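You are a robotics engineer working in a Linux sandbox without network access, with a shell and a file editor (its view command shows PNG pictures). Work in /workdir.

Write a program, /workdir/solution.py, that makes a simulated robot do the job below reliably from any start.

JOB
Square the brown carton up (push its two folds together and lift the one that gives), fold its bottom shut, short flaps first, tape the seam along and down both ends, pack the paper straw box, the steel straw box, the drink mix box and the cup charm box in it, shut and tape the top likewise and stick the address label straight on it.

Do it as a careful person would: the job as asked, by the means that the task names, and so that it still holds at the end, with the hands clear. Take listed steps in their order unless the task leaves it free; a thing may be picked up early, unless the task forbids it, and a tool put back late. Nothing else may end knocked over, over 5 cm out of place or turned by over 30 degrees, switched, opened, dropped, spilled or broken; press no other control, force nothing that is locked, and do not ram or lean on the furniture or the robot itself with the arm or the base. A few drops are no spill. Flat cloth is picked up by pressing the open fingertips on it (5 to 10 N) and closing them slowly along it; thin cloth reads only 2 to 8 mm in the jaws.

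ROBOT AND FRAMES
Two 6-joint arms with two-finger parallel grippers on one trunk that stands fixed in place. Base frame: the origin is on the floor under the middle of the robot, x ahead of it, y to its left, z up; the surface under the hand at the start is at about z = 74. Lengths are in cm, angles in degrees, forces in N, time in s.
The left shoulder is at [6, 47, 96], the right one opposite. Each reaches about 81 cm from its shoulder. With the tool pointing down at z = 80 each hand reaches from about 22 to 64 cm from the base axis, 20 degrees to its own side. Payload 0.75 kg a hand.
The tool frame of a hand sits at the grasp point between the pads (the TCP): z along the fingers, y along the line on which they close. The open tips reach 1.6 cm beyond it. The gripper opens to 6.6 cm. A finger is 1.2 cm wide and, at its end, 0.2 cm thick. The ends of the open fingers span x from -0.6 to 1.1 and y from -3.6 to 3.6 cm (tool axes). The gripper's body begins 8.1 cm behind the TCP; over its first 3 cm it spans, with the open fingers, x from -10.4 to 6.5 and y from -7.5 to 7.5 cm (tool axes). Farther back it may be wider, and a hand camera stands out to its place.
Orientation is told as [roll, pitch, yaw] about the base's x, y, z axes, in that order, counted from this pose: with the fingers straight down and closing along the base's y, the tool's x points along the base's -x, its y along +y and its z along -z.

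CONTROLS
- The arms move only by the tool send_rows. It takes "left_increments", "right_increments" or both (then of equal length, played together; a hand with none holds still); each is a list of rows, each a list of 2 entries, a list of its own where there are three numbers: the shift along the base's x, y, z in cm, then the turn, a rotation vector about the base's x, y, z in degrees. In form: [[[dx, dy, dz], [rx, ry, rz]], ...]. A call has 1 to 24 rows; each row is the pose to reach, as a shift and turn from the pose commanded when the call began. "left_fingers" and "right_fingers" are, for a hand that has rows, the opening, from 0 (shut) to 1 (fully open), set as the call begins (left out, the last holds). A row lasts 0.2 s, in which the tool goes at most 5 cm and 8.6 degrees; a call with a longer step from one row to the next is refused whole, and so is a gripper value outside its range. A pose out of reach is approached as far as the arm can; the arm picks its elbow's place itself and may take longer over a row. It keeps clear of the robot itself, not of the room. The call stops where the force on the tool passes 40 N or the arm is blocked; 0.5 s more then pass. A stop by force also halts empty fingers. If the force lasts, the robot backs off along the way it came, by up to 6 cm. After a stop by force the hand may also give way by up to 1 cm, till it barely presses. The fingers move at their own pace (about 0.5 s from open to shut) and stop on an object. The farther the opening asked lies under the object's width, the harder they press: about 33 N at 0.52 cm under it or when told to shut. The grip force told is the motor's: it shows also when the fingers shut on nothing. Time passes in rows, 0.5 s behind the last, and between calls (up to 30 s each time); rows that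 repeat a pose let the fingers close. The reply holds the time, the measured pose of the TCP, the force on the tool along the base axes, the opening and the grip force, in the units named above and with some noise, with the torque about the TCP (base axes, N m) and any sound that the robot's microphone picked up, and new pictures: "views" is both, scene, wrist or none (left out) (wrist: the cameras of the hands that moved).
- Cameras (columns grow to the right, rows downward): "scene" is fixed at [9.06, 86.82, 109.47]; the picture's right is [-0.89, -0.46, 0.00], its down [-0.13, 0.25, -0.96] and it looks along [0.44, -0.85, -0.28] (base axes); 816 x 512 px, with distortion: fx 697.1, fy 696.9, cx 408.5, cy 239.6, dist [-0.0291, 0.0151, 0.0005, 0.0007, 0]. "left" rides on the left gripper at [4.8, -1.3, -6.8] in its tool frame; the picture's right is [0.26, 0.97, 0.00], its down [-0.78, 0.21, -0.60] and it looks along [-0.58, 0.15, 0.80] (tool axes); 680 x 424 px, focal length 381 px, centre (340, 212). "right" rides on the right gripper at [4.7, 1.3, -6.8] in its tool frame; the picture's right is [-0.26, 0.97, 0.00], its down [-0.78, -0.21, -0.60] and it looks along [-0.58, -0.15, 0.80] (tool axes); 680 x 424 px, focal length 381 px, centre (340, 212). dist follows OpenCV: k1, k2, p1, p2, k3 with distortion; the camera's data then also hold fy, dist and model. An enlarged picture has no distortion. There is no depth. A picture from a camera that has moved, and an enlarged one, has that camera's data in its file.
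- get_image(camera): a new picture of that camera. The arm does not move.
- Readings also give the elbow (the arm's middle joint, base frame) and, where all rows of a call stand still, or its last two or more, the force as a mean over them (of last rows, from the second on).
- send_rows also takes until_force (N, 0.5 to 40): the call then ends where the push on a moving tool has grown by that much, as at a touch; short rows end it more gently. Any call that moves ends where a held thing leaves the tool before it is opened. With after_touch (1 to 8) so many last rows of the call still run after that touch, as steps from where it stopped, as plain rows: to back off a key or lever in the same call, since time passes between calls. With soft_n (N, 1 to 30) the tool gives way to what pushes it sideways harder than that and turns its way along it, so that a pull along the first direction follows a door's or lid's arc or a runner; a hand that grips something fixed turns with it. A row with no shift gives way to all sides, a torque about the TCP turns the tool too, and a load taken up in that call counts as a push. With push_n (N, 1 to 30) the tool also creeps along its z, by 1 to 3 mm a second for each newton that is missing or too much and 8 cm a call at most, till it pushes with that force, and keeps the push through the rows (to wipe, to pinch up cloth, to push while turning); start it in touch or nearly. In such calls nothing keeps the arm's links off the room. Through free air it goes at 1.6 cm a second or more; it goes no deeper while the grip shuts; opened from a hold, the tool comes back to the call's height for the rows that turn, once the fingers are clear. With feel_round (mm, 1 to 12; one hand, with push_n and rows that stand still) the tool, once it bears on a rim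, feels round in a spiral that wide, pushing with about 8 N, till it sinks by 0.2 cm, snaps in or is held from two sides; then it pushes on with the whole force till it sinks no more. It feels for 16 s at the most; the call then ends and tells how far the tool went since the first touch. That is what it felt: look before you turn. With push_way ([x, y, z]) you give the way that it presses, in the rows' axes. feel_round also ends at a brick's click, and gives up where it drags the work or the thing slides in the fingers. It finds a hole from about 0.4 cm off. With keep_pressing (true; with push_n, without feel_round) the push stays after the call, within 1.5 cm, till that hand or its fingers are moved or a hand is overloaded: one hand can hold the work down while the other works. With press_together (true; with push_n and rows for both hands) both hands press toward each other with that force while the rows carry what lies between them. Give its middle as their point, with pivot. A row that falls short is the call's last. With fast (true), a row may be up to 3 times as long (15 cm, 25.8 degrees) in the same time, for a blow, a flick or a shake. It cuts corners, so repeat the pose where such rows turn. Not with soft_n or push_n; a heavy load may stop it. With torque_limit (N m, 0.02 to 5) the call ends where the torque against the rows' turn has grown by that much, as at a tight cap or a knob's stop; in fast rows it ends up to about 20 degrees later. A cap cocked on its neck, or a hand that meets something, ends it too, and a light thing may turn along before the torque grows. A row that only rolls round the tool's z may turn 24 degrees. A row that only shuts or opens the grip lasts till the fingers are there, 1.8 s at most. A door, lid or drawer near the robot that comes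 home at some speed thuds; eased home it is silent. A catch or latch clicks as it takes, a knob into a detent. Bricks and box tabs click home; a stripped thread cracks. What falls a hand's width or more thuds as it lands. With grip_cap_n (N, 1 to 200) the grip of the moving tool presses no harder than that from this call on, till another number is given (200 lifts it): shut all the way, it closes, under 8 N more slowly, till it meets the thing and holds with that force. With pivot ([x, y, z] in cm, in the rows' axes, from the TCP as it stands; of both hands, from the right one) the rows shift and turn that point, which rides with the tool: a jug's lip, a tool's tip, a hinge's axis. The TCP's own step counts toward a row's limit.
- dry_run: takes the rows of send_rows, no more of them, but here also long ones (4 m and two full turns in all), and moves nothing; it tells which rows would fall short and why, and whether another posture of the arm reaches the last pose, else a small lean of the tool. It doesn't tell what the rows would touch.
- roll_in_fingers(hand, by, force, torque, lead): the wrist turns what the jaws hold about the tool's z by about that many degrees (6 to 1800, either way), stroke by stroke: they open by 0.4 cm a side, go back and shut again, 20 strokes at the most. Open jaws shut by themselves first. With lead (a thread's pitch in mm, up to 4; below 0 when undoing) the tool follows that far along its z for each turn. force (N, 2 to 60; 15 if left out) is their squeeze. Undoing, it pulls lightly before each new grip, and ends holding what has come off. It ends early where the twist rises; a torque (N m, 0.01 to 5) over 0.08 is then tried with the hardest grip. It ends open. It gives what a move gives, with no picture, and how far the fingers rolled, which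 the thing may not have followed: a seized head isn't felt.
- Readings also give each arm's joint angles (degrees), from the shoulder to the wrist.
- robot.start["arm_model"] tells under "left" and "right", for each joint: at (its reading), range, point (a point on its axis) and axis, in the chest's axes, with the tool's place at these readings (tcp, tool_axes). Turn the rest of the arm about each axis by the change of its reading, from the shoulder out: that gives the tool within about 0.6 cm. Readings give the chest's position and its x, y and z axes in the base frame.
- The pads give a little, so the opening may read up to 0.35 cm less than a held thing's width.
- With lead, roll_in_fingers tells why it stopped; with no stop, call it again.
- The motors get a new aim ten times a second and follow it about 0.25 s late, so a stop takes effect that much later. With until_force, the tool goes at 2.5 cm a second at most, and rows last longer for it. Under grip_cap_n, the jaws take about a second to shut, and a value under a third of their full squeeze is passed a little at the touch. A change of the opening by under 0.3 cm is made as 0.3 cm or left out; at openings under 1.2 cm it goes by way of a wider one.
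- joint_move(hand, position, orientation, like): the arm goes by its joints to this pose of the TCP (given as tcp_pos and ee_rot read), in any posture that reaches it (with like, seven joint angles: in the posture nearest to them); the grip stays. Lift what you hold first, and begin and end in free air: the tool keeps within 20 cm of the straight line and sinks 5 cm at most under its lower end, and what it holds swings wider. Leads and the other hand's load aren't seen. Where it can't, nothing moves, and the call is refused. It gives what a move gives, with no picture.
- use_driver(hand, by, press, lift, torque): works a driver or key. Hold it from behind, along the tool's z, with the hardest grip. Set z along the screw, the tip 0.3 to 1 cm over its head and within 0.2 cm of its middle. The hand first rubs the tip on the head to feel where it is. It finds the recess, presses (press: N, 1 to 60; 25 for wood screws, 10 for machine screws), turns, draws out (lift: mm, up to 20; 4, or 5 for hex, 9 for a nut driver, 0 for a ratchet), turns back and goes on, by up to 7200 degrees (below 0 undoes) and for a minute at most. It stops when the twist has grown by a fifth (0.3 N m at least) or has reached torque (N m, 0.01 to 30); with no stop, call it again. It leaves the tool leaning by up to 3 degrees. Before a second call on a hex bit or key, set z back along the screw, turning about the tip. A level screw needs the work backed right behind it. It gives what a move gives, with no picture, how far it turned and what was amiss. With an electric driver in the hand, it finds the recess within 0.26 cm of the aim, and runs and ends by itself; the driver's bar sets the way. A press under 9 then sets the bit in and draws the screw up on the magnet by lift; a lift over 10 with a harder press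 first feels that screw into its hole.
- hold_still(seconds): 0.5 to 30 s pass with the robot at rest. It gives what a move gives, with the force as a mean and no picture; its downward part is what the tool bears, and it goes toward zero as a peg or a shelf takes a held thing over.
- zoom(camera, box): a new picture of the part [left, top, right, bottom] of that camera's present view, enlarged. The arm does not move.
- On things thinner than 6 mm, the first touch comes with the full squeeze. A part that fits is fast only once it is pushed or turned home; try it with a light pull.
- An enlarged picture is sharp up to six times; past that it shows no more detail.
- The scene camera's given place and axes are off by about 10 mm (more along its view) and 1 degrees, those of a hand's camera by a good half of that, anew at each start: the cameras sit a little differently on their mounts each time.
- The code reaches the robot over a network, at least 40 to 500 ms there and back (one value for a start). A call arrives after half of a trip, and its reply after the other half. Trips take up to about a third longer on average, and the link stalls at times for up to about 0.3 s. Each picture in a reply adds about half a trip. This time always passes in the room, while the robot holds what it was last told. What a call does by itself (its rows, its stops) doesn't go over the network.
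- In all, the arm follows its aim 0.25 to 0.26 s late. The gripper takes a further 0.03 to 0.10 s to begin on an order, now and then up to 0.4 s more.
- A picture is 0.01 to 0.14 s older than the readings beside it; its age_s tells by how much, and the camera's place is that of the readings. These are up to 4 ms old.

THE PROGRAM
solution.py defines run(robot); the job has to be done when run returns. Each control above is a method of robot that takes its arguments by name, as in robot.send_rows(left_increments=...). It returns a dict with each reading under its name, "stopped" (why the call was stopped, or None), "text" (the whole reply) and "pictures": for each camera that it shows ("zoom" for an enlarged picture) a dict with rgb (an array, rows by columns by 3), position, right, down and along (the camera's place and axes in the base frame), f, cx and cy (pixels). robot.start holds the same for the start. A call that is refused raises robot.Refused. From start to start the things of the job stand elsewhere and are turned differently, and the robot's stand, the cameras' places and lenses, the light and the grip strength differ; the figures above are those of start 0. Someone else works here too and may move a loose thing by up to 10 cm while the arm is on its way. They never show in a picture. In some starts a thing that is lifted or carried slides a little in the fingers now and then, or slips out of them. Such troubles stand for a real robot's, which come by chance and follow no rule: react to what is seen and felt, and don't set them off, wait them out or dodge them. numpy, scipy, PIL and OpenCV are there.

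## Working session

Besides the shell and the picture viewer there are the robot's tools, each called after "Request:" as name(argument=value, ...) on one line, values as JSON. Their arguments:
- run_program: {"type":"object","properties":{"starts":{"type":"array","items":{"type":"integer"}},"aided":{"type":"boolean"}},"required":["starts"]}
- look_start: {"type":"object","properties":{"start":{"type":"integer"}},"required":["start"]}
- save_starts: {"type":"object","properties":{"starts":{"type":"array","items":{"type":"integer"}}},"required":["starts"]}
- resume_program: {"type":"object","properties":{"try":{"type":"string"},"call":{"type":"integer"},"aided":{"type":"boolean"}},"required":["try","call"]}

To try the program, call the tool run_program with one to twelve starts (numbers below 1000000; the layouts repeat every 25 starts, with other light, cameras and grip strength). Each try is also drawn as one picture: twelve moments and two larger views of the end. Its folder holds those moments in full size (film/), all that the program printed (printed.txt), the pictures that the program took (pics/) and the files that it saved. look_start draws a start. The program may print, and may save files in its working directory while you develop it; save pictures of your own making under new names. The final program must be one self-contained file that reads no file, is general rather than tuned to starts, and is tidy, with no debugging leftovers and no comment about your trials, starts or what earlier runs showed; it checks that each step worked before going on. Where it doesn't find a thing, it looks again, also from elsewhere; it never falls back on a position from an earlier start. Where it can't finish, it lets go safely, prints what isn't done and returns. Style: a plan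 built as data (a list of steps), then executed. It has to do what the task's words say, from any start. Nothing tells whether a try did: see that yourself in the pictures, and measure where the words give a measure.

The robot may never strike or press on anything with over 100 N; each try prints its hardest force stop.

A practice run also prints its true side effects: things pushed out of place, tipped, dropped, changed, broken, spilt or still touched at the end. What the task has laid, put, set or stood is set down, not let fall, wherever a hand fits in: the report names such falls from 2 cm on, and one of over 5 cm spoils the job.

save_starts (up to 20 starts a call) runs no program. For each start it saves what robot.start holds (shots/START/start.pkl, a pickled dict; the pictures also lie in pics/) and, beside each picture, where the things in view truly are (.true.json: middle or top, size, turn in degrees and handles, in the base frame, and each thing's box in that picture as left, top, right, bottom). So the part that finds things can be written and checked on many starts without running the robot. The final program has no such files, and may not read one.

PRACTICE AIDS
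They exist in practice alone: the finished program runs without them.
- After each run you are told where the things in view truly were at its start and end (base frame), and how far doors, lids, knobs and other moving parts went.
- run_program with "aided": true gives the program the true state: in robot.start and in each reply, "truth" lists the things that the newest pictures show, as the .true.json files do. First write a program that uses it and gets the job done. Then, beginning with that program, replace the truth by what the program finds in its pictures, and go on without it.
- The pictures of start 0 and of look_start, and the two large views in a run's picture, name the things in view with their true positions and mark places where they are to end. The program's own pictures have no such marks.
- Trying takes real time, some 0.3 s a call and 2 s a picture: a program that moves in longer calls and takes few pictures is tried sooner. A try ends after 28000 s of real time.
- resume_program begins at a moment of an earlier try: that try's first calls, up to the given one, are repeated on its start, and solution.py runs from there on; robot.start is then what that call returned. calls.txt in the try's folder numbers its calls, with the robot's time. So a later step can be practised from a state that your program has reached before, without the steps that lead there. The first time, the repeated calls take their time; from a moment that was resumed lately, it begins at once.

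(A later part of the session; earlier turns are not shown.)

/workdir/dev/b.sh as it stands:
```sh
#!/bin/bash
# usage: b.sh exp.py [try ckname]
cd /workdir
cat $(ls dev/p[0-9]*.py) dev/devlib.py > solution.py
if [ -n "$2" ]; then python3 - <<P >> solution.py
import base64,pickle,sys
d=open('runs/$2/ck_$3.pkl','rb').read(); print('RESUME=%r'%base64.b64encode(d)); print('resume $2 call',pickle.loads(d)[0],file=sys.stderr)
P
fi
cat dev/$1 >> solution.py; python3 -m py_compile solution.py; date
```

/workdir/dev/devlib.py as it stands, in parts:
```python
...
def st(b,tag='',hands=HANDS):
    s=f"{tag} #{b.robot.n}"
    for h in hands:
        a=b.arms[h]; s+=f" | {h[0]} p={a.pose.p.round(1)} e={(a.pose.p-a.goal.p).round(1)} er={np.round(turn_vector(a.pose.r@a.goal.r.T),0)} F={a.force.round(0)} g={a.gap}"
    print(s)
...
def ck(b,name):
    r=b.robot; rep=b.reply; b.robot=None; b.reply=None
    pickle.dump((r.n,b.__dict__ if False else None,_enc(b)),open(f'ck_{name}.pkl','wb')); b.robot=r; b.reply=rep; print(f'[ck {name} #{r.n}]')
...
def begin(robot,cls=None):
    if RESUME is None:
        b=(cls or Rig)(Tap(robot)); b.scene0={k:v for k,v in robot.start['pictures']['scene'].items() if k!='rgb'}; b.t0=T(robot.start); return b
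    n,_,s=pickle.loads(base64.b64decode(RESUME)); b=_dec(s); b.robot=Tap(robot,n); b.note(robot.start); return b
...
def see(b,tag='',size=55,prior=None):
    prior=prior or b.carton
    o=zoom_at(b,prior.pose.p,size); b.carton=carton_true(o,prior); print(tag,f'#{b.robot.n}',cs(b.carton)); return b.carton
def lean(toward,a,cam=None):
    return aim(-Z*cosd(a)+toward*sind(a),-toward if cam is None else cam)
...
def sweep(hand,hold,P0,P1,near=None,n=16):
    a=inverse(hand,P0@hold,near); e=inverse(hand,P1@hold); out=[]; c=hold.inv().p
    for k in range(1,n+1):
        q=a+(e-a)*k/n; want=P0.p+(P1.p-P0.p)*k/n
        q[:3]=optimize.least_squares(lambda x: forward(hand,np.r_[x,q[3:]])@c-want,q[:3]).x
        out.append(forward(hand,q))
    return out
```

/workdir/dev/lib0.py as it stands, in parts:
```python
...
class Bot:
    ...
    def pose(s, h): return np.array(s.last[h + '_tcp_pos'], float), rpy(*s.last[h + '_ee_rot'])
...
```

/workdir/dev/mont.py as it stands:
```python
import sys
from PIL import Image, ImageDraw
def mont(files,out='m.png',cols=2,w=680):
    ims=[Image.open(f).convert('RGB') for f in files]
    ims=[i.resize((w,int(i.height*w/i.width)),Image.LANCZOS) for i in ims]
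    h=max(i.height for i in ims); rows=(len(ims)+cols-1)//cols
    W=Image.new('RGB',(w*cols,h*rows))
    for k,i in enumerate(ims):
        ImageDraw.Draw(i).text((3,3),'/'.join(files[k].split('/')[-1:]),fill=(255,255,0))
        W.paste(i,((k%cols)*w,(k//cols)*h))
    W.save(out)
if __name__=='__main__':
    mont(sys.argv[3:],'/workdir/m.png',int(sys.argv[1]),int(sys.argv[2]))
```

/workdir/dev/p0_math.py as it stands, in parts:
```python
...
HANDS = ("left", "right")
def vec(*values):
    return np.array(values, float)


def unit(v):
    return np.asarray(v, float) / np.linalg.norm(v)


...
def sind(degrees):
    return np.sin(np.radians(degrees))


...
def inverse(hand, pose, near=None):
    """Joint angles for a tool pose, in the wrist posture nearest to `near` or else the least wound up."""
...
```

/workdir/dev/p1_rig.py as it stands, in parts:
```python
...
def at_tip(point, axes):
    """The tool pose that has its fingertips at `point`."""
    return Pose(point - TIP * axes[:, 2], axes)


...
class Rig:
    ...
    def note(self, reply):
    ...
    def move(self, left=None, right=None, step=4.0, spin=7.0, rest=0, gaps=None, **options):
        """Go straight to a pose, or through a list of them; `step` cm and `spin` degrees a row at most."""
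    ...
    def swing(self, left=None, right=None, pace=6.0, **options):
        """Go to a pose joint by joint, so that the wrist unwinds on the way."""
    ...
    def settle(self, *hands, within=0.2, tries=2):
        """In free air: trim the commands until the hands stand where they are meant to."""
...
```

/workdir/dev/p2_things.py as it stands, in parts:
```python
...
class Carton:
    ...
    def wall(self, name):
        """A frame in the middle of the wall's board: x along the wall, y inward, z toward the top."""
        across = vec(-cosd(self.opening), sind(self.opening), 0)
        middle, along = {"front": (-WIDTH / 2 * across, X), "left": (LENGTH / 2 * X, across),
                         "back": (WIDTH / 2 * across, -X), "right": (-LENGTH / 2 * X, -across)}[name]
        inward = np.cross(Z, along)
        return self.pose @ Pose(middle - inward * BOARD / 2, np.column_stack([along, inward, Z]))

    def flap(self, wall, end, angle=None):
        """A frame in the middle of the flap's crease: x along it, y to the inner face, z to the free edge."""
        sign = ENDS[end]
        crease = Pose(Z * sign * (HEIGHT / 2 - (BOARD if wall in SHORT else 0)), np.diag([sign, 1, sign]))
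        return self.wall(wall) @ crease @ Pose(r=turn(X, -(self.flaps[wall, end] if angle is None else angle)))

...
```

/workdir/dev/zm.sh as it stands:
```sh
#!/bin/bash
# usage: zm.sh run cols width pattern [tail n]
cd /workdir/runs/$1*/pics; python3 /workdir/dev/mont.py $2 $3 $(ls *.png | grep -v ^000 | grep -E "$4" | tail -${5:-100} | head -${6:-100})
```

Request:
resume_program(try="028_start0", call=56, aided=true)

```text
start 0: the program ran to its end; ended at 146 s after 23 calls; force stops 0; side effects: parcel left bottom is still touched; parcel right bottom is still touched; picture: runs/029_start0/film.png
truly, at the start (base frame, cm): brown carton middle [49.2, 4.8, 74.2], turned -95.0 degrees; paper straw box middle [52.5, 44.5, 76.0], turned -4.0 degrees; brown carton inside top [45.0, 5.1, 81.3], turned -95.0 degrees; steel straw box middle [52.0, 37.3, 75.6], turned -4.0 degrees; drink mix box middle [56.7, 29.6, 76.2], turned -4.0 degrees; cup charm box middle [46.3, 30.3, 75.9], turned -4.0 degrees; address label middle [59.3, -26.8, 81.5], turned -80.0 degrees; brown carton back bottom flap middle [39.7, -8.4, 75.1], turned to 0.0 degrees (shut 90.0, open 0.0); brown carton right bottom flap middle [39.8, -12.0, 74.4], turned to -0.0 degrees (shut 90.0, open 0.0); brown carton front bottom flap middle [40.8, 5.5, 74.2], turned to 0.0 degrees (shut 90.0, open 0.0); brown carton left bottom flap middle [41.5, 9.0, 74.8], turned to 0.0 degrees (shut 90.0, open 0.0); white goods tray middle [52.0, 37.2, 74.6], turned -94.0 degrees; brown carton back wall middle [48.0, -9.1, 75.1], turned to 178.0 degrees (shut 90.0, open 0.0); brown carton left wall middle [49.5, 8.3, 74.8], turned to 2.0 degrees (shut 90.0, open 0.0); brown carton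 back top flap middle [56.4, -9.9, 75.1], turned to 0.0 degrees (shut 90.0, open 0.0); brown carton front top flap middle [57.5, 4.1, 74.2], turned to 0.0 degrees (shut 90.0, open 0.0)
truly, at the end (base frame, cm): brown carton middle [32.2, -6.1, 85.9], turned -89.0 degrees; paper straw box middle [52.5, 44.5, 76.0], turned -4.0 degrees; brown carton inside top [39.4, -6.0, 90.1], turned -89.0 degrees; steel straw box middle [52.0, 37.3, 75.6], turned -4.0 degrees; drink mix box middle [56.7, 29.6, 76.2], turned -4.0 degrees; cup charm box middle [46.3, 30.3, 75.9], turned -4.0 degrees; address label middle [59.3, -26.8, 81.5], turned -80.0 degrees; brown carton left bottom flap middle [39.1, 1.1, 91.7], turned to 67.8 degrees (shut 90.0, open 0.0); brown carton right bottom flap middle [39.7, -13.9, 92.0], turned to 62.3 degrees (shut 90.0, open 0.0); brown carton left wall middle [39.2, 4.4, 85.9], turned to 87.2 degrees (shut 90.0, open 0.0); brown carton right wall middle [39.6, -17.0, 85.9], turned to 87.2 degrees (shut 90.0, open 0.0); brown carton back bottom flap middle [46.6, -6.5, 94.3], turned to -1.1 degrees (shut 90.0, open 0.0); brown carton front bottom flap middle [32.1, -6.1, 94.3], turned to -1.4 degrees (shut 90.0, open 0.0); brown carton back wall middle [46.6, -6.5, 85.9], turned to 92.8 degrees (shut 90.0, open 0.0); brown carton left top flap middle [39.2, 4.4, 77.9], turned to 0.0 degrees (shut 90.0, open 0.0); brown carton right top flap middle [39.6, -17.1, 77.9], turned to -1.3 degrees (shut 90.0, open 0.0)
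truly, parts that move: brown carton back bottom flap turns from 90 (shut) to 0 (open) degrees: 0 at the start, -2.2 to 1.4 on the way, -1.1 at the end; brown carton right bottom flap turns from 90 (shut) to 0 (open) degrees: -0 at the start, -0 to 105.7 on the way, 62.3 at the end; brown carton front bottom flap turns from 90 (shut) to 0 (open) degrees: 0 at the start, -1.9 to 0 on the way, -1.4 at the end; brown carton left bottom flap turns from 90 (shut) to 0 (open) degrees: 0 at the start, 0 to 112.9 on the way, 67.8 at the end; brown carton back wall turns from 90 (shut) to 0 (open) degrees: 178 at the start, 92.7 to 178 on the way, 92.8 at the end; brown carton left wall turns from 90 (shut) to 0 (open) degrees: 2 at the start, 2 to 87.2 on the way, 87.2 at the end; brown carton back top flap turns from 90 (shut) to 0 (open) degrees: 0 at the start, -1.1 to 0.2 on the way, 0.2 at the end; brown carton front top flap turns from 90 (shut) to 0 (open) degrees: 0 at the start, 0 to 0.4 on the way, 0.4 at the end
pre #62 | l p=[39.7  7.8 95.6] e=[ 0.  -0.1  0. ] er=[ 0. -0. -0.] F=[-6.  5. -1.] g=2.04 | r p=[ 38.8 -20.1  95.6] e=[-0.2  0.1  0.1] er=[-0. -1.  0.] F=[0. 0. 4.] g=1.99
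pre #63 p=[39.7 -6.  85.9] ex=[0. 1. 0.] ez=[-0.  0. -1.] open=86 bot(f,l,b,r)=[0, 1, 1, 0] top=[0, 0, -1, -1] err=0.1
60 #64 | l p=[40.5  2.5 94.8] e=[1.3 0.7 0.6] er=[-0. -1.  1.] F=[-7. 12.  2.] g=2.04 | r p=[ 40.1 -14.3  94.7] e=[ 0.5 -0.3  0.4] er=[ 0. -1. -1.] F=[-7. -9.  2.] g=1.99
at 60 #65 p=[39.7 -6.1 85.9] ex=[0. 1. 0.] ez=[ 0.  0. -1.] open=85 bot(f,l,b,r)=[-1, 48, -1, 47] top=[0, 0, -1, -1] err=0.1
back #67 p=[39.  -6.2 85.9] ex=[-0.02  1.    0.  ] ez=[-0.  0. -1.] open=84 bot(f,l,b,r)=[-1, 23, -1, 22] top=[0, 0, -1, -1] err=0.1
[ck s60 #67]
90 #68 | l p=[40.   0.8 93.4] e=[0.9 0.1 1.3] er=[-1. -1.  1.] F=[-5.  9.  4.] g=2.02 | r p=[ 40.  -12.8  92.9] e=[0.4 0.1 0.8] er=[ 1. -1. -0.] F=[-7. -8.  5.] g=1.99
at 90 #69 p=[39.4 -6.3 85.9] ex=[-0.02  1.   -0.  ] ez=[ 0. -0. -1.] open=87 bot(f,l,b,r)=[-2, 73, -2, 75] top=[0, 0, -1, -1] err=0.1
back #71 p=[39.2 -6.2 85.9] ex=[-0.03  1.    0.  ] ez=[-0.  0. -1.] open=86 bot(f,l,b,r)=[-2, 37, -2, 38] top=[0, 0, -1, -1] err=0.1
[ck s90 #71]
115 #72 | l p=[39.4  0.6 91.6] e=[ 0.3 -0.6  1.2] er=[-1. -1.  0.] F=[-6.  7.  3.] g=2.02 | r p=[ 39.6 -12.8  91.3] e=[0.1 0.7 0.8] er=[ 1. -1.  0.] F=[-6. -4.  3.] g=1.99
at 115 #73 p=[39.2 -6.3 85.9] ex=[-0.02  1.   -0.  ] ez=[ 0. -0. -1.] open=87 bot(f,l,b,r)=[-2, 98, -2, 96] top=[0, 0, -1, -1] err=0.1
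back #75 p=[39.3 -6.3 85.9] ex=[-0.02  1.   -0.  ] ez=[ 0. -0. -1.] open=87 bot(f,l,b,r)=[-2, 52, -2, 50] top=[0, 0, -1, -1] err=0.1
[ck s115 #75]
140 #76 | l p=[39.   1.2 90.9] e=[-0.2 -1.1  1.4] er=[-2. -1. -0.] F=[  8. -14.   5.] g=2.02 | r p=[ 39.4 -13.3  90.7] e=[-0.1  1.3  1.2] er=[ 2. -1.  0.] F=[ 7. 11.  7.] g=2.01
at 140 #77 p=[39.1 -6.4 85.9] ex=[-0.02  1.   -0.  ] ez=[-0. -0. -1.] open=87 bot(f,l,b,r)=[-1, 113, -1, 106] top=[0, 0, -1, -1] err=0.1
back #79 p=[39.4 -6.3 85.9] ex=[-0.02  1.    0.  ] ez=[ 0.  0. -1.] open=87 bot(f,l,b,r)=[-1, 68, -1, 62] top=[0, 0, -1, -1] err=0.1
[ck s140 #79]
```

```bash
cd /workdir; cat runs/029_start0/printed.txt | cut -c1-200; dev/zm.sh 029 3 600 zoom 9
```

```text
pre #62 | l p=[39.7  7.8 95.6] e=[ 0.  -0.1  0. ] er=[ 0. -0. -0.] F=[-6.  5. -1.] g=2.04 | r p=[ 38.8 -20.1  95.6] e=[-0.2  0.1  0.1] er=[-0. -1.  0.] F=[0. 0. 4.] g=1.99
pre #63 p=[39.7 -6.  85.9] ex=[0. 1. 0.] ez=[-0.  0. -1.] open=86 bot(f,l,b,r)=[0, 1, 1, 0] top=[0, 0, -1, -1] err=0.1
60 #64 | l p=[40.5  2.5 94.8] e=[1.3 0.7 0.6] er=[-0. -1.  1.] F=[-7. 12.  2.] g=2.04 | r p=[ 40.1 -14.3  94.7] e=[ 0.5 -0.3  0.4] er=[ 0. -1. -1.] F=[-7. -9.  2.] g=1.99
at 60 #65 p=[39.7 -6.1 85.9] ex=[0. 1. 0.] ez=[ 0.  0. -1.] open=85 bot(f,l,b,r)=[-1, 48, -1, 47] top=[0, 0, -1, -1] err=0.1
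back #67 p=[39.  -6.2 85.9] ex=[-0.02  1.    0.  ] ez=[-0.  0. -1.] open=84 bot(f,l,b,r)=[-1, 23, -1, 22] top=[0, 0, -1, -1] err=0.1
[ck s60 #67]
90 #68 | l p=[40.   0.8 93.4] e=[0.9 0.1 1.3] er=[-1. -1.  1.] F=[-5.  9.  4.] g=2.02 | r p=[ 40.  -12.8  92.9] e=[0.4 0.1 0.8] er=[ 1. -1. -0.] F=[-7. -8.  5.] g=1.99
at 90 #69 p=[39.4 -6.3 85.9] ex=[-0.02  1.   -0.  ] ez=[ 0. -0. -1.] open=87 bot(f,l,b,r)=[-2, 73, -2, 75] top=[0, 0, -1, -1] err=0.1
back #71 p=[39.2 -6.2 85.9] ex=[-0.03  1.    0.  ] ez=[-0.  0. -1.] open=86 bot(f,l,b,r)=[-2, 37, -2, 38] top=[0, 0, -1, -1] err=0.1
[ck s90 #71]
115 #72 | l p=[39.4  0.6 91.6] e=[ 0.3 -0.6  1.2] er=[-1. -1.  0.] F=[-6.  7.  3.] g=2.02 | r p=[ 39.6 -12.8  91.3] e=[0.1 0.7 0.8] er=[ 1. -1.  0.] F=[-6. -4.  3.] g=1.99
at 115 #73 p=[39.2 -6.3 85.9] ex=[-0.02  1.   -0.  ] ez=[ 0. -0. -1.] open=87 bot(f,l,b,r)=[-2, 98, -2, 96] top=[0, 0, -1, -1] err=0.1
back #75 p=[39.3 -6.3 85.9] ex=[-0.02  1.   -0.  ] ez=[ 0. -0. -1.] open=87 bot(f,l,b,r)=[-2, 52, -2, 50] top=[0, 0, -1, -1] err=0.1
[ck s115 #75]
140 #76 | l p=[39.   1.2 90.9] e=[-0.2 -1.1  1.4] er=[-2. -1. -0.] F=[  8. -14.   5.] g=2.02 | r p=[ 39.4 -13.3  90.7] e=[-0.1  1.3  1.2] er=[ 2. -1.  0.] F=[ 7. 11.  7.] g=2.01
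at 140 #77 p=[39.1 -6.4 85.9] ex=[-0.02  1.   -0.  ] ez=[-0. -0. -1.] open=87 bot(f,l,b,r)=[-1, 113, -1, 106] top=[0, 0, -1, -1] err=0.1
back #79 p=[39.4 -6.3 85.9] ex=[-0.02  1.    0.  ] ez=[ 0.  0. -1.] open=87 bot(f,l,b,r)=[-1, 68, -1, 62] top=[0, 0, -1, -1] err=0.1
[ck s140 #79]
```

View /workdir/m.png

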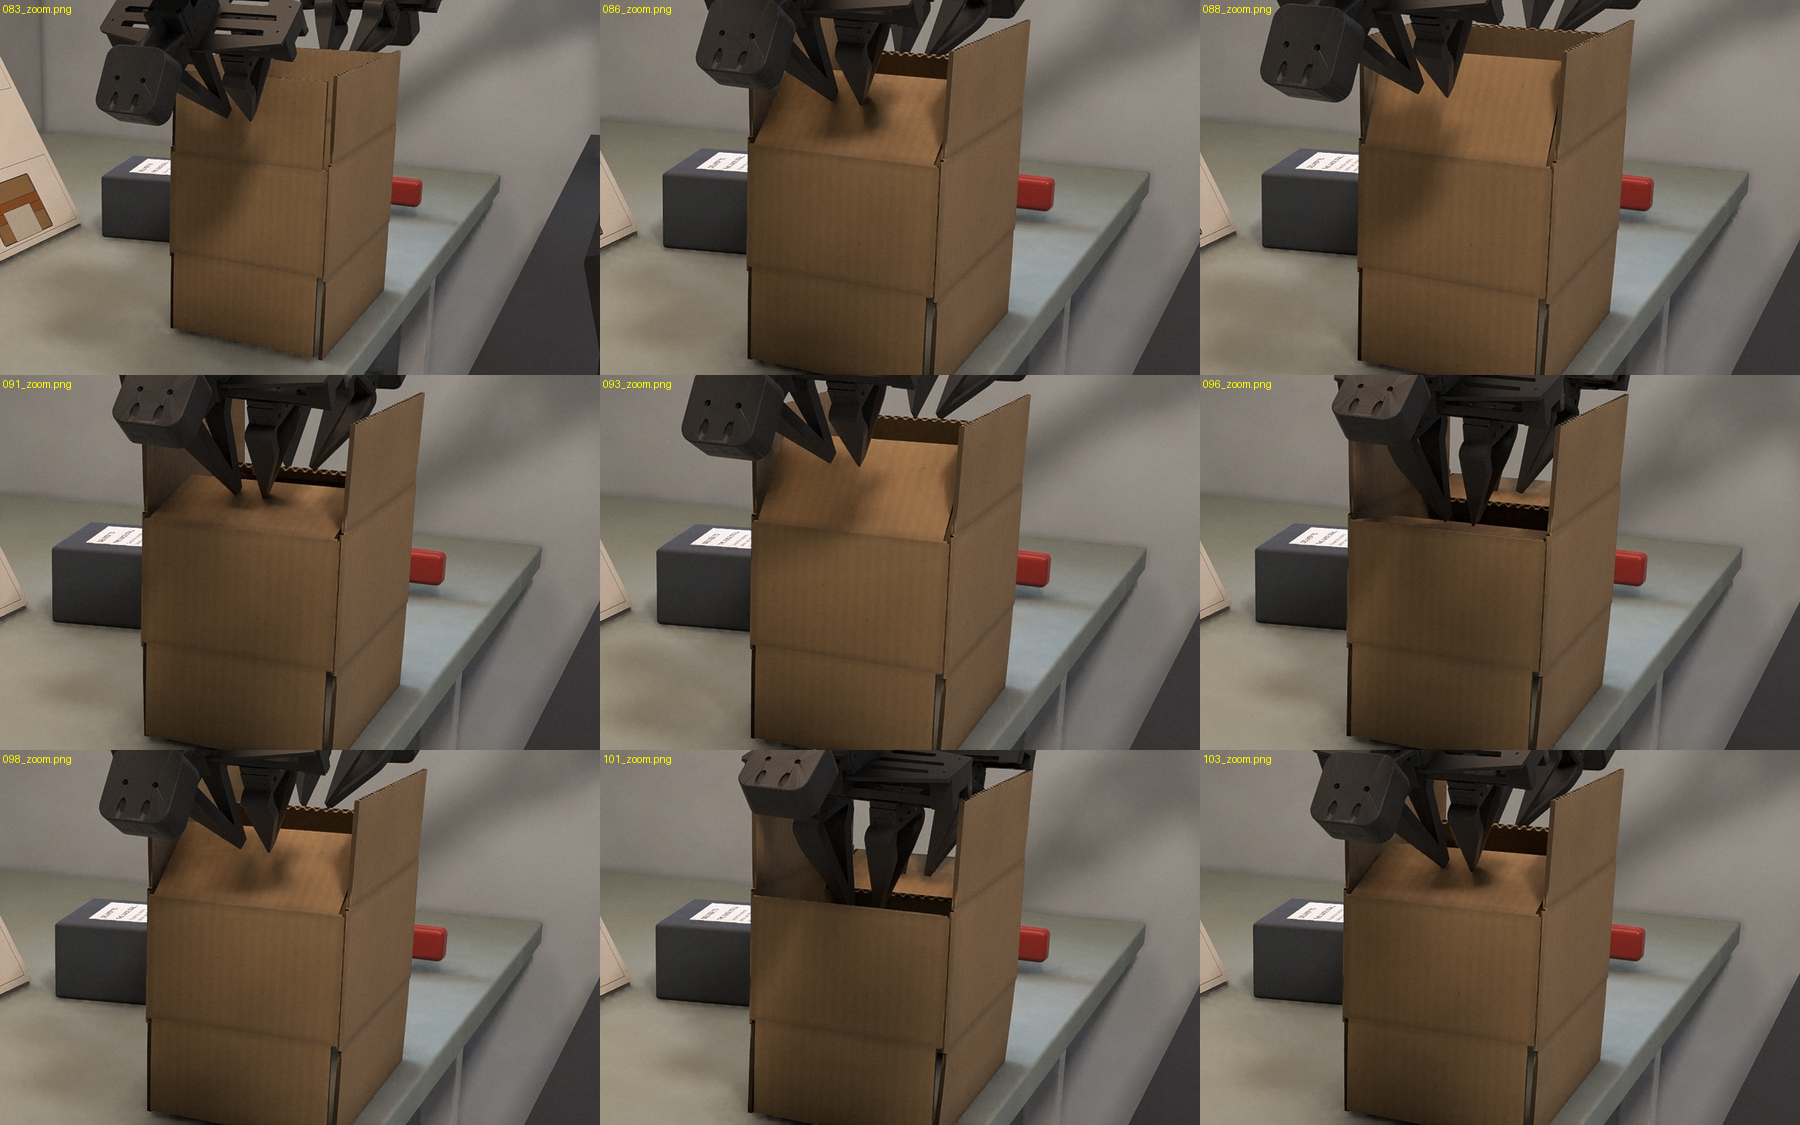

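```bash
cd /workdir
cat > dev/e11.py <<'E'
def run(robot):
    b=begin(robot); c=b.carton
    def push(w,a,r=4.5,ln=None):
        F=c.flap(w,'bottom',a); inward=c.wall(w).r[:,1]
        return at_tip(F@vec(0,-.7+.4*sind(a),r),lean(inward,np.interp(a,[0,60,130],[40,40,10]) if ln is None else ln,inward))
    both=lambda aa,**k:{h:[push(h,a,**k) for a in aa] for h in HANDS}
    b.move(left=b.left.goal+6*Z)
    b.swing(left=push('left',-30)+vec(0,2,6),right=push('right',-30)+vec(0,-2,6),gaps=dict(left=2,right=2))
    b.move(**both([-20]),rest=1); b.settle(*HANDS)
    b.move(**both(range(0,101,10),ln=40),step=1.5,rest=1); st(b,100); see(b,'at 100',45)
    for h,o in (HANDS,HANDS[::-1]):
        away=push(o,20,ln=50)+2*Z
        b.move(**{o:away,h:push(h,70)},step=2)
        b.move(**{h:[push(h,a,4.5) for a in range(80,151,10)]},step=1.5,rest=2); st(b,h); see(b,'over',45)
    b.move(right=[push('right',a,4.5) for a in range(150,59,-10)],step=2)
    b.move(left=push('left',20,ln=40)+6*Z,right=push('right',20,ln=40)+6*Z); c=see(b,'rest',45)
    ck(b,'short')
    ex=c.pose.r[:,0]
    def pushl(h,a,r=5):
        w='front' if h=='left' else 'back'; s=1 if h=='left' else -1
        F=c.flap(w,'bottom',a); inward=c.wall(w).r[:,1]
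        tw=unit(-s*ex+inward*(.6 if h=='left' else 0))
        return at_tip(F@vec(0,-.7+.4*sind(a),r),lean(tw,45,tw))
    bl=lambda aa:{h:[pushl(h,a) for a in aa] for h in HANDS}
    for h in HANDS: print(h,[inverse(h,pushl(h,a)).round() for a in (-30,90)])
    b.swing(left=pushl('left',-35)+7*Z,right=pushl('right',-35)+7*Z,gaps=dict(left=0,right=0))
    b.move(**bl([-30]),rest=1); b.settle(*HANDS); st(b,'pre'); see(b,'pre')
    for lo,top in ((-10,30),(40,70),(80,100)):
        b.move(**bl(range(lo,top+1,10)),step=1.5,rest=1); st(b,top); see(b,f'at {top}',45)
    b.move(**bl(range(100,19,-10)),step=2); b.move(left=b.left.goal+vec(0,8,8),right=b.right.goal+vec(0,-8,8)); see(b,'rest',45)
    ck(b,'long')
E
dev/b.sh e11.py 028_start0 stand
```

```text
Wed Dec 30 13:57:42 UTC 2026resume 028_start0 call 56
```

Request:
resume_program(try="028_start0", call=56, aided=true)

```text
start 0: the program ran to its end; ended at 164 s after 32 calls; force stops 0; side effects: none; picture: runs/030_start0/film.png
truly, at the start (base frame, cm): brown carton middle [49.2, 4.8, 74.2], turned -95.0 degrees; paper straw box middle [52.5, 44.5, 76.0], turned -4.0 degrees; brown carton inside top [45.0, 5.1, 81.3], turned -95.0 degrees; steel straw box middle [52.0, 37.3, 75.6], turned -4.0 degrees; drink mix box middle [56.7, 29.6, 76.2], turned -4.0 degrees; cup charm box middle [46.3, 30.3, 75.9], turned -4.0 degrees; address label middle [59.3, -26.8, 81.5], turned -80.0 degrees; brown carton back bottom flap middle [39.7, -8.4, 75.1], turned to 0.0 degrees (shut 90.0, open 0.0); brown carton right bottom flap middle [39.8, -12.0, 74.4], turned to -0.0 degrees (shut 90.0, open 0.0); brown carton front bottom flap middle [40.8, 5.5, 74.2], turned to 0.0 degrees (shut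 90.0, open 0.0); brown carton left bottom flap middle [41.5, 9.0, 74.8], turned to 0.0 degrees (shut 90.0, open 0.0); white goods tray middle [52.0, 37.2, 74.6], turned -94.0 degrees; brown carton back wall middle [48.0, -9.1, 75.1], turned to 178.0 degrees (shut 90.0, open 0.0); brown carton left wall middle [49.5, 8.3, 74.8], turned to 2.0 degrees (shut 90.0, open 0.0); brown carton back top flap middle [56.4, -9.9, 75.1], turned to 0.0 degrees (shut 90.0, open 0.0); brown carton front top flap middle [57.5, 4.1, 74.2], turned to 0.0 degrees (shut 90.0, open 0.0)
truly, at the end (base frame, cm): brown carton middle [31.2, -0.9, 85.9], turned -112.0 degrees; paper straw box middle [52.5, 44.5, 76.0], turned -4.0 degrees; brown carton inside top [37.8, -3.6, 90.1], turned -112.0 degrees; steel straw box middle [52.0, 37.3, 75.6], turned -4.0 degrees; drink mix box middle [56.7, 29.6, 76.2], turned -4.0 degrees; cup charm box middle [46.3, 30.3, 75.9], turned -4.0 degrees; address label middle [59.3, -26.8, 81.5], turned -80.0 degrees; brown carton front bottom flap middle [31.3, -0.9, 94.3], turned to 1.2 degrees (shut 90.0, open 0.0); brown carton back bottom flap middle [44.3, -6.7, 94.3], turned to 1.1 degrees (shut 90.0, open 0.0); brown carton left bottom flap middle [40.6, 3.3, 92.1], turned to 59.8 degrees (shut 90.0, open 0.0); brown carton right bottom flap middle [35.0, -10.6, 91.6], turned to 68.6 degrees (shut 90.0, open 0.0); brown carton left wall middle [41.8, 6.1, 85.9], turned to 88.2 degrees (shut 90.0, open 0.0); brown carton back wall middle [44.3, -6.7, 85.9], turned to 91.8 degrees (shut 90.0, open 0.0); brown carton right wall middle [33.7, -13.7, 85.9], turned to 88.2 degrees (shut 90.0, open 0.0); brown carton front top flap middle [31.3, -0.9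, 77.5], turned to 1.5 degrees (shut 90.0, open 0.0); brown carton left top flap middle [41.8, 6.1, 77.9], turned to -0.0 degrees (shut 90.0, open 0.0)
truly, parts that move: brown carton back bottom flap turns from 90 (shut) to 0 (open) degrees: 0 at the start, -1.5 to 7 on the way, 1.1 at the end; brown carton right bottom flap turns from 90 (shut) to 0 (open) degrees: -0 at the start, -0 to 126.3 on the way, 68.6 at the end; brown carton front bottom flap turns from 90 (shut) to 0 (open) degrees: 0 at the start, -1.5 to 4.8 on the way, 1.2 at the end; brown carton left bottom flap turns from 90 (shut) to 0 (open) degrees: 0 at the start, 0 to 113.1 on the way, 59.8 at the end; brown carton back wall turns from 90 (shut) to 0 (open) degrees: 178 at the start, 90.7 to 178 on the way, 91.8 at the end; brown carton left wall turns from 90 (shut) to 0 (open) degrees: 2 at the start, 2 to 89.3 on the way, 88.2 at the end; brown carton back top flap turns from 90 (shut) to 0 (open) degrees: 0 at the start, -1.4 to 7.3 on the way, -0.2 at the end; brown carton front top flap turns from 90 (shut) to 0 (open) degrees: 0 at the start, -5.9 to 1.8 on the way, 1.5 at the end
 0.  0.1] er=[-0. -0.  0.] F=[ 8.  5. -1.] g=1.99
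over #66 p=[38.6 -6.1 86.1] ex=[ 0.04  1.   -0.02] ez=[-0.   -0.02 -1.  ] open=87 bot(f,l,b,r)=[-2, 113, 1, 43] top=[0, 0, 0, -1] err=0.1
right #68 | l p=[39.5  4.8 97.6] e=[ 0.1  0.1 -0.2] er=[ 0. -0.  0.] F=[ 9. -8. -1.] g=2.04 | r p=[ 40.1 -13.4  90.2] e=[0.6 1.  1.9] er=[ 3. -2.  0.] F=[ 5.  7. 11.] g=1.99
over #69 p=[38.5 -4.8 86.4] ex=[0.01 1.   0.05] ez=[ 0.    0.05 -1.  ] open=87 bot(f,l,b,r)=[-2, 60, 0, 126] top=[2, 0, -1, -1] err=0.1
rest #72 p=[38.5 -4.6 85.9] ex=[0.02 1.   0.  ] ez=[-0.  0. -1.] open=87 bot(f,l,b,r)=[-2, 60, 1, 78] top=[2, 0, 0, -1] err=0.1
[ck short #72]
left [array([  69.,   16.,  101.,  -19.,   20., -155.]), array([ 59.,  25.,  94.,   2.,  16., 178.])]
right [array([ 32.,  33.,  72.,  46.,  56., 103.]), array([38., 24., 96., 54., 43., 93.])]
pre #78 | l p=[27.5 -3.3 95.9] e=[-0.1 -0.1  0.1] er=[-0.  0. -0.] F=[ 0. -1.  4.] g=0.0 | r p=[48.9 -6.2 95.6] e=[-0.1 -0.  -0.1] er=[-0.  0. -0.] F=[-2. -2.  1.] g=0.0
pre #79 p=[38.5 -4.6 85.9] ex=[ 0.01  1.   -0.  ] ez=[-0. -0. -1.] open=87 bot(f,l,b,r)=[-2, 60, 1, 78] top=[1, 0, 0, -1] err=0.1
30 #80 | l p=[30.5 -4.5 96.5] e=[-2.4 -1.3  0.1] er=[-0.  0. -3.] F=[-13.  11.   2.] g=0.0 | r p=[45.6 -7.4 97. ] e=[ 1.9 -1.2  0.6] er=[ 0. -2. -3.] F=[18.  6.  3.] g=0.0
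at 30 #81 p=[38.3 -5.5 85.9] ex=[0.11 0.99 0.  ] ez=[ 0.  0. -1.] open=89 bot(f,l,b,r)=[5, 60, 7, 71] top=[2, 0, 0, -1] err=0.1
   >> #82 left hand out of reach, approached as far as the arm can: row 4 (row 4: joint 6 at its end (1 is at the shoulder); short by 1.0 cm and 1.0 degrees)
70 #82 | l p=[30.6 -5.6 95.3] e=[-4.8 -2.3  1.4] er=[-1. -0. -4.] F=[-16.  15.   7.] g=0.0 | r p=[45.7 -8.4 97.2] e=[ 4.6 -2.3  3.4] er=[ 3. -4. -6.] F=[23.  3. 16.] g=0.0
at 70 #83 p=[38.6 -6.2 85.9] ex=[ 0.16  0.99 -0.  ] ez=[ 0. -0. -1.] open=89 bot(f,l,b,r)=[5, 60, 7, 71] top=[2, 0, 0, -1] err=0.1
100 #84 | l p=[31.6 -5.8 95.2] e=[-4.2 -2.5  3.9] er=[-3. -2. -3.] F=[-18.  18.  23.] g=0.0 | r p=[46.6 -8.6 97.3] e=[ 5.9 -2.5  6. ] er=[ 5. -6. -8.] F=[21. -4. 34.] g=0.0
at 100 #85 p=[39.6 -6.3 85.9] ex=[0.16 0.99 0.  ] ez=[-0.  0. -1.] open=89 bot(f,l,b,r)=[5, 60, 7, 71] top=[-6, 0, 7, -1] err=0.1
   >> #87 left hand out of reach, approached as far as the arm can: row 3 (row 3: joint 6 at its end (1 is at the shoulder); short by 2.6 cm and 0.0 degrees)
rest #88 p=[37.8 -3.8 85.9] ex=[ 0.38  0.93 -0.  ] ez=[-0.  0. -1.] open=88 bot(f,l,b,r)=[1, 60, 1, 69] top=[2, 0, 0, -1] err=0.1
[ck long #88]
```

```bash
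cd /workdir; dev/zm.sh 030 3 600 zoom 9
```

```text
(no output)
```

View /workdir/m.png

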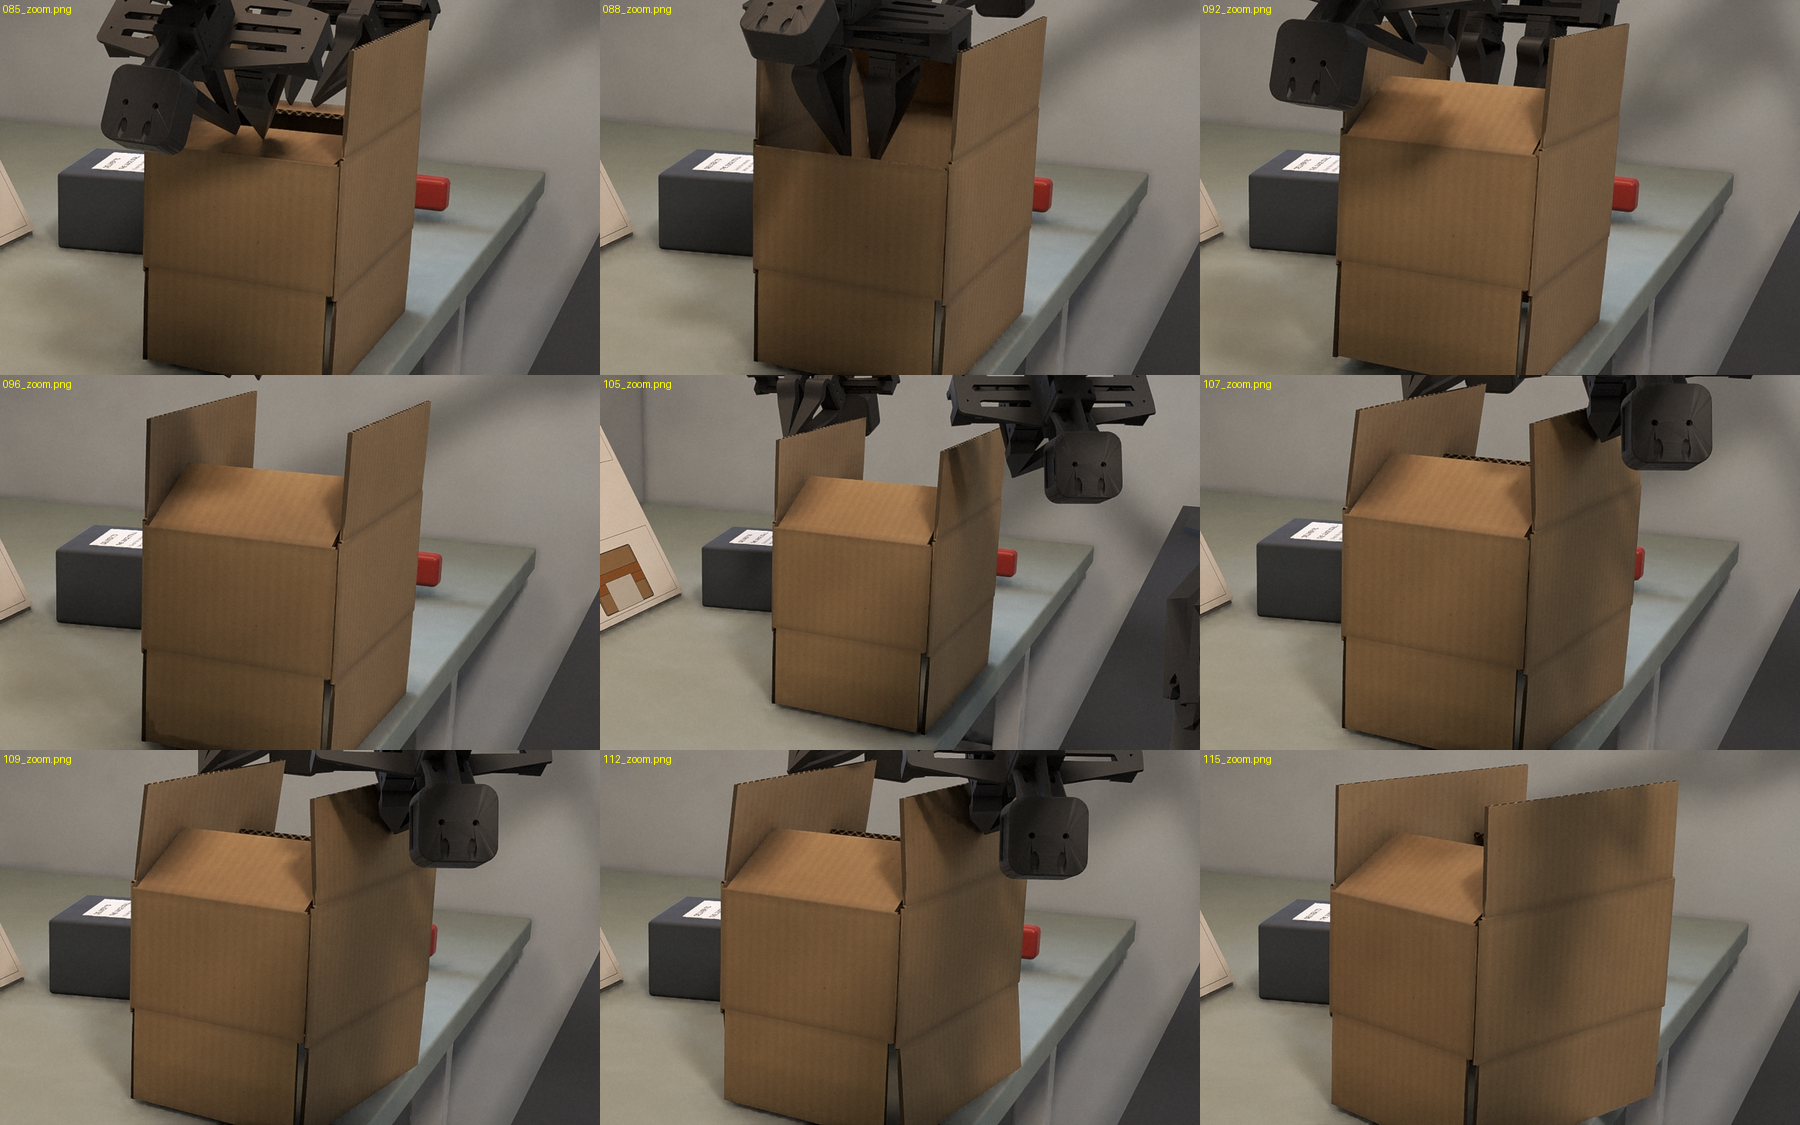

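```bash
cd /workdir
cat > dev/e12.py <<'E'
def run(robot):
    b=begin(robot); c=b.carton
    def push(w,a,r=4.5,ln=None):
        F=c.flap(w,'bottom',a); inward=c.wall(w).r[:,1]
        return at_tip(F@vec(0,-.7+.4*sind(a),r),lean(inward,np.interp(a,[0,60,130],[40,40,10]) if ln is None else ln,inward))
    both=lambda aa,**k:{h:[push(h,a,**k) for a in aa] for h in HANDS}
    b.move(left=b.left.goal+6*Z)
    b.swing(left=push('left',-30)+vec(0,2,6),right=push('right',-30)+vec(0,-2,6),gaps=dict(left=2,right=2))
    b.move(**both([-20]),rest=1); b.settle(*HANDS)
    for k,(lo,wait) in enumerate(((0,0),(40,0),(40,0),(40,5),(40,30),(40,30))):
        b.move(**both(range(lo,121,10),ln=28),step=1.5,rest=1)
        if wait: b.note(b.robot.hold_still(seconds=wait))
        see(b,f'at 120 wait {wait}',45)
        b.move(**both(range(120,29,-10),ln=28),step=2,rest=1); see(b,'back',45)
    b.note(b.robot.hold_still(seconds=30)); see(b,'later',45)
E
dev/b.sh e12.py 028_start0 stand
```

```text
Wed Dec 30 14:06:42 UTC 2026resume 028_start0 call 56
```

Request:
resume_program(try="028_start0", call=56, aided=true)

```text
start 0: the program ran to its end; ended at 250 s after 35 calls; force stops 0; side effects: none; picture: runs/031_start0/film.png
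truly, at the start (base frame, cm): brown carton middle [49.2, 4.8, 74.2], turned -95.0 degrees; paper straw box middle [52.5, 44.5, 76.0], turned -4.0 degrees; brown carton inside top [45.0, 5.1, 81.3], turned -95.0 degrees; steel straw box middle [52.0, 37.3, 75.6], turned -4.0 degrees; drink mix box middle [56.7, 29.6, 76.2], turned -4.0 degrees; cup charm box middle [46.3, 30.3, 75.9], turned -4.0 degrees; address label middle [59.3, -26.8, 81.5], turned -80.0 degrees; brown carton back bottom flap middle [39.7, -8.4, 75.1], turned to 0.0 degrees (shut 90.0, open 0.0); brown carton right bottom flap middle [39.8, -12.0, 74.4], turned to -0.0 degrees (shut 90.0, open 0.0); brown carton front bottom flap middle [40.8, 5.5, 74.2], turned to 0.0 degrees (shut 90.0, open 0.0); brown carton left bottom flap middle [41.5, 9.0, 74.8], turned to 0.0 degrees (shut 90.0, open 0.0); white goods tray middle [52.0, 37.2, 74.6], turned -94.0 degrees; brown carton back wall middle [48.0, -9.1, 75.1], turned to 178.0 degrees (shut 90.0, open 0.0); brown carton left wall middle [49.5, 8.3, 74.8], turned to 2.0 degrees (shut 90.0, open 0.0); brown carton back top flap middle [56.4, -9.9, 75.1], turned to 0.0 degrees (shut 90.0, open 0.0); brown carton front top flap middle [57.5, 4.1, 74.2], turned to 0.0 degrees (shut 90.0, open 0.0)
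truly, at the end (base frame, cm): brown carton middle [32.2, -6.0, 85.9], turned -89.0 degrees; paper straw box middle [52.5, 44.5, 76.0], turned -4.0 degrees; steel straw box middle [52.0, 37.3, 75.6], turned -4.0 degrees; drink mix box middle [56.7, 29.6, 76.2], turned -4.0 degrees; cup charm box middle [46.3, 30.3, 75.9], turned -4.0 degrees; address label middle [59.3, -26.8, 81.5], turned -80.0 degrees; brown carton left bottom flap middle [39.1, 1.2, 91.9], turned to 64.0 degrees (shut 90.0, open 0.0); brown carton right bottom flap middle [39.6, -13.8, 92.1], turned to 60.4 degrees (shut 90.0, open 0.0); brown carton left wall middle [39.3, 4.4, 85.9], turned to 87.2 degrees (shut 90.0, open 0.0); brown carton right wall middle [39.5, -16.9, 85.9], turned to 87.2 degrees (shut 90.0, open 0.0); brown carton back bottom flap middle [46.6, -6.5, 94.3], turned to -0.9 degrees (shut 90.0, open 0.0); brown carton front bottom flap middle [32.1, -6.0, 94.3], turned to -1.5 degrees (shut 90.0, open 0.0); brown carton back wall middle [46.5, -6.5, 85.9], turned to 92.8 degrees (shut 90.0, open 0.0); brown carton left top flap middle [39.3, 4.4, 77.9], turned to 0.0 degrees (shut 90.0, open 0.0); brown carton front top flap middle [32.3, -6.0, 77.5], turned to 1.6 degrees (shut 90.0, open 0.0); brown carton back top flap middle [46.5, -6.5, 77.5], turned to 0.5 degrees (shut 90.0, open 0.0)
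truly, parts that move: brown carton back bottom flap turns from 90 (shut) to 0 (open) degrees: 0 at the start, -1.2 to 1.1 on the way, -0.9 at the end; brown carton right bottom flap turns from 90 (shut) to 0 (open) degrees: -0 at the start, -0 to 103.9 on the way, 60.4 at the end; brown carton front bottom flap turns from 90 (shut) to 0 (open) degrees: 0 at the start, -2.4 to 0 on the way, -1.5 at the end; brown carton left bottom flap turns from 90 (shut) to 0 (open) degrees: 0 at the start, 0 to 108.1 on the way, 64 at the end; brown carton back wall turns from 90 (shut) to 0 (open) degrees: 178 at the start, 92.8 to 178 on the way, 92.8 at the end; brown carton left wall turns from 90 (shut) to 0 (open) degrees: 2 at the start, 2 to 87.2 on the way, 87.2 at the end; brown carton back top flap turns from 90 (shut) to 0 (open) degrees: 0 at the start, -1 to 0.5 on the way, 0.5 at the end; brown carton front top flap turns from 90 (shut) to 0 (open) degrees: 0 at the start, 0 to 1.7 on the way, 1.6 at the end
at 120 wait 0 #64 p=[39.4 -6.1 85.9] ex=[-0.  1.  0.] ez=[ 0.  0. -1.] open=87 bot(f,l,b,r)=[-2, 108, -1, 104] top=[0, 0, -1, -1] err=0.1
back #66 p=[39.4 -6.1 85.9] ex=[-0.  1. -0.] ez=[ 0. -0. -1.] open=87 bot(f,l,b,r)=[-2, 57, -1, 54] top=[2, 0, -1, -1] err=0.1
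at 120 wait 0 #68 p=[39.4 -6.1 85.9] ex=[-0.01  1.   -0.  ] ez=[ 0. -0. -1.] open=87 bot(f,l,b,r)=[-2, 107, -1, 103] top=[2, 0, -1, -1] err=0.1
back #70 p=[39.4 -6.1 85.9] ex=[-0.01  1.   -0.  ] ez=[ 0. -0. -1.] open=87 bot(f,l,b,r)=[-1, 60, -1, 57] top=[2, 0, -1, -1] err=0.1
at 120 wait 0 #72 p=[39.4 -6.2 85.9] ex=[-0.01  1.    0.  ] ez=[-0.  0. -1.] open=87 bot(f,l,b,r)=[-2, 107, -1, 103] top=[2, 0, -1, -1] err=0.1
back #74 p=[39.4 -6.2 85.9] ex=[-0.01  1.   -0.  ] ez=[ 0. -0. -1.] open=87 bot(f,l,b,r)=[-1, 61, -1, 58] top=[2, 0, -1, -1] err=0.1
at 120 wait 5 #77 p=[39.4 -6.2 85.9] ex=[-0.01  1.   -0.  ] ez=[ 0. -0. -1.] open=87 bot(f,l,b,r)=[-2, 108, -1, 103] top=[2, 0, -1, -1] err=0.1
back #79 p=[39.4 -6.2 85.9] ex=[-0.01  1.   -0.  ] ez=[ 0. -0. -1.] open=87 bot(f,l,b,r)=[-2, 64, -1, 60] top=[2, 0, -1, -1] err=0.1
at 120 wait 30 #82 p=[39.3 -6.2 85.9] ex=[-0.01  1.    0.  ] ez=[-0.  0. -1.] open=87 bot(f,l,b,r)=[-2, 108, -1, 103] top=[2, 0, -1, -1] err=0.1
back #84 p=[39.3 -6.2 85.9] ex=[-0.01  1.   -0.  ] ez=[ 0. -0. -1.] open=87 bot(f,l,b,r)=[-2, 64, -1, 60] top=[2, 0, -1, -1] err=0.1
at 120 wait 30 #87 p=[39.4 -6.3 85.9] ex=[-0.01  1.   -0.  ] ez=[ 0. -0. -1.] open=87 bot(f,l,b,r)=[-2, 108, -1, 103] top=[2, 0, -1, -1] err=0.1
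back #89 p=[39.4 -6.3 85.9] ex=[-0.01  1.   -0.  ] ez=[ 0. -0. -1.] open=87 bot(f,l,b,r)=[-2, 64, -1, 60] top=[2, 0, -1, -1] err=0.1
later #91 p=[39.4 -6.3 85.9] ex=[-0.01  1.   -0.  ] ez=[ 0. -0. -1.] open=87 bot(f,l,b,r)=[-2, 64, -1, 60] top=[2, 0, -1, -1] err=0.1
```

```bash
cd /workdir
cat > dev/e13.py <<'E'
def run(robot):
    b=begin(robot); c=b.carton; ey=c.pose.r[:,1]
    def push(w,a,r=5):
        F=c.flap(w,'bottom',a); inward=c.wall(w).r[:,1]
        return at_tip(F@vec(0,-.3,r)+1.3*ey,lean(inward,np.interp(a,[0,90,130],[38,32,22]),-ey))
    both=lambda aa,**k:{h:[push(h,a,**k) for a in aa] for h in HANDS}
    b.move(left=b.left.goal+6*Z)
    b.swing(left=push('left',-30)+vec(0,2,6),right=push('right',-30)+vec(0,-2,6),gaps=dict(left=0,right=0))
    b.move(**both([-20]),rest=1); b.settle(*HANDS)
    for lo,top in ((0,100),(110,130),(140,150)):
        b.move(**both(range(lo,top+1,10)),step=1.5,rest=2); st(b,top); see(b,f'at {top}',45)
    b.note(b.robot.hold_still(seconds=5)); see(b,'held',45)
    b.move(**both(range(150,59,-10)),step=2)
    b.move(left=b.left.goal+vec(0,4,8),right=b.right.goal+vec(0,-4,8)); c=see(b,'rest',45)
    ck(b,'short')
    ex=c.pose.r[:,0]
    def pushl(h,a,r=5):
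        w='front' if h=='left' else 'back'; s=1 if h=='left' else -1
        F=c.flap(w,'bottom',a); inward=c.wall(w).r[:,1]
        tw=unit(-s*ex+inward*(.3 if h=='left' else 0))
        return at_tip(F@vec(0,-.7+.4*sind(a),r),lean(tw,45))
    bl=lambda aa:{h:[pushl(h,a) for a in aa] for h in HANDS}
    for h in HANDS: print(h,[inverse(h,pushl(h,a)).round() for a in (-30,90)])
    b.swing(left=pushl('left',-35)+7*Z,right=pushl('right',-35)+7*Z,gaps=dict(left=0,right=0))
    b.move(**bl([-30]),rest=1); b.settle(*HANDS); st(b,'pre'); see(b,'pre')
    for lo,top in ((-10,30),(40,70),(80,100)):
        b.move(**bl(range(lo,top+1,10)),step=1.5,rest=1); st(b,top); see(b,f'at {top}',45)
    b.note(b.robot.hold_still(seconds=5))
    b.move(**bl(range(100,19,-10)),step=2); b.move(left=b.left.goal+vec(0,8,8),right=b.right.goal+vec(0,-8,8)); see(b,'rest',45)
    ck(b,'long')
E
dev/b.sh e13.py 028_start0 stand
```

```text
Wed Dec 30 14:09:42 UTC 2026resume 028_start0 call 56
```

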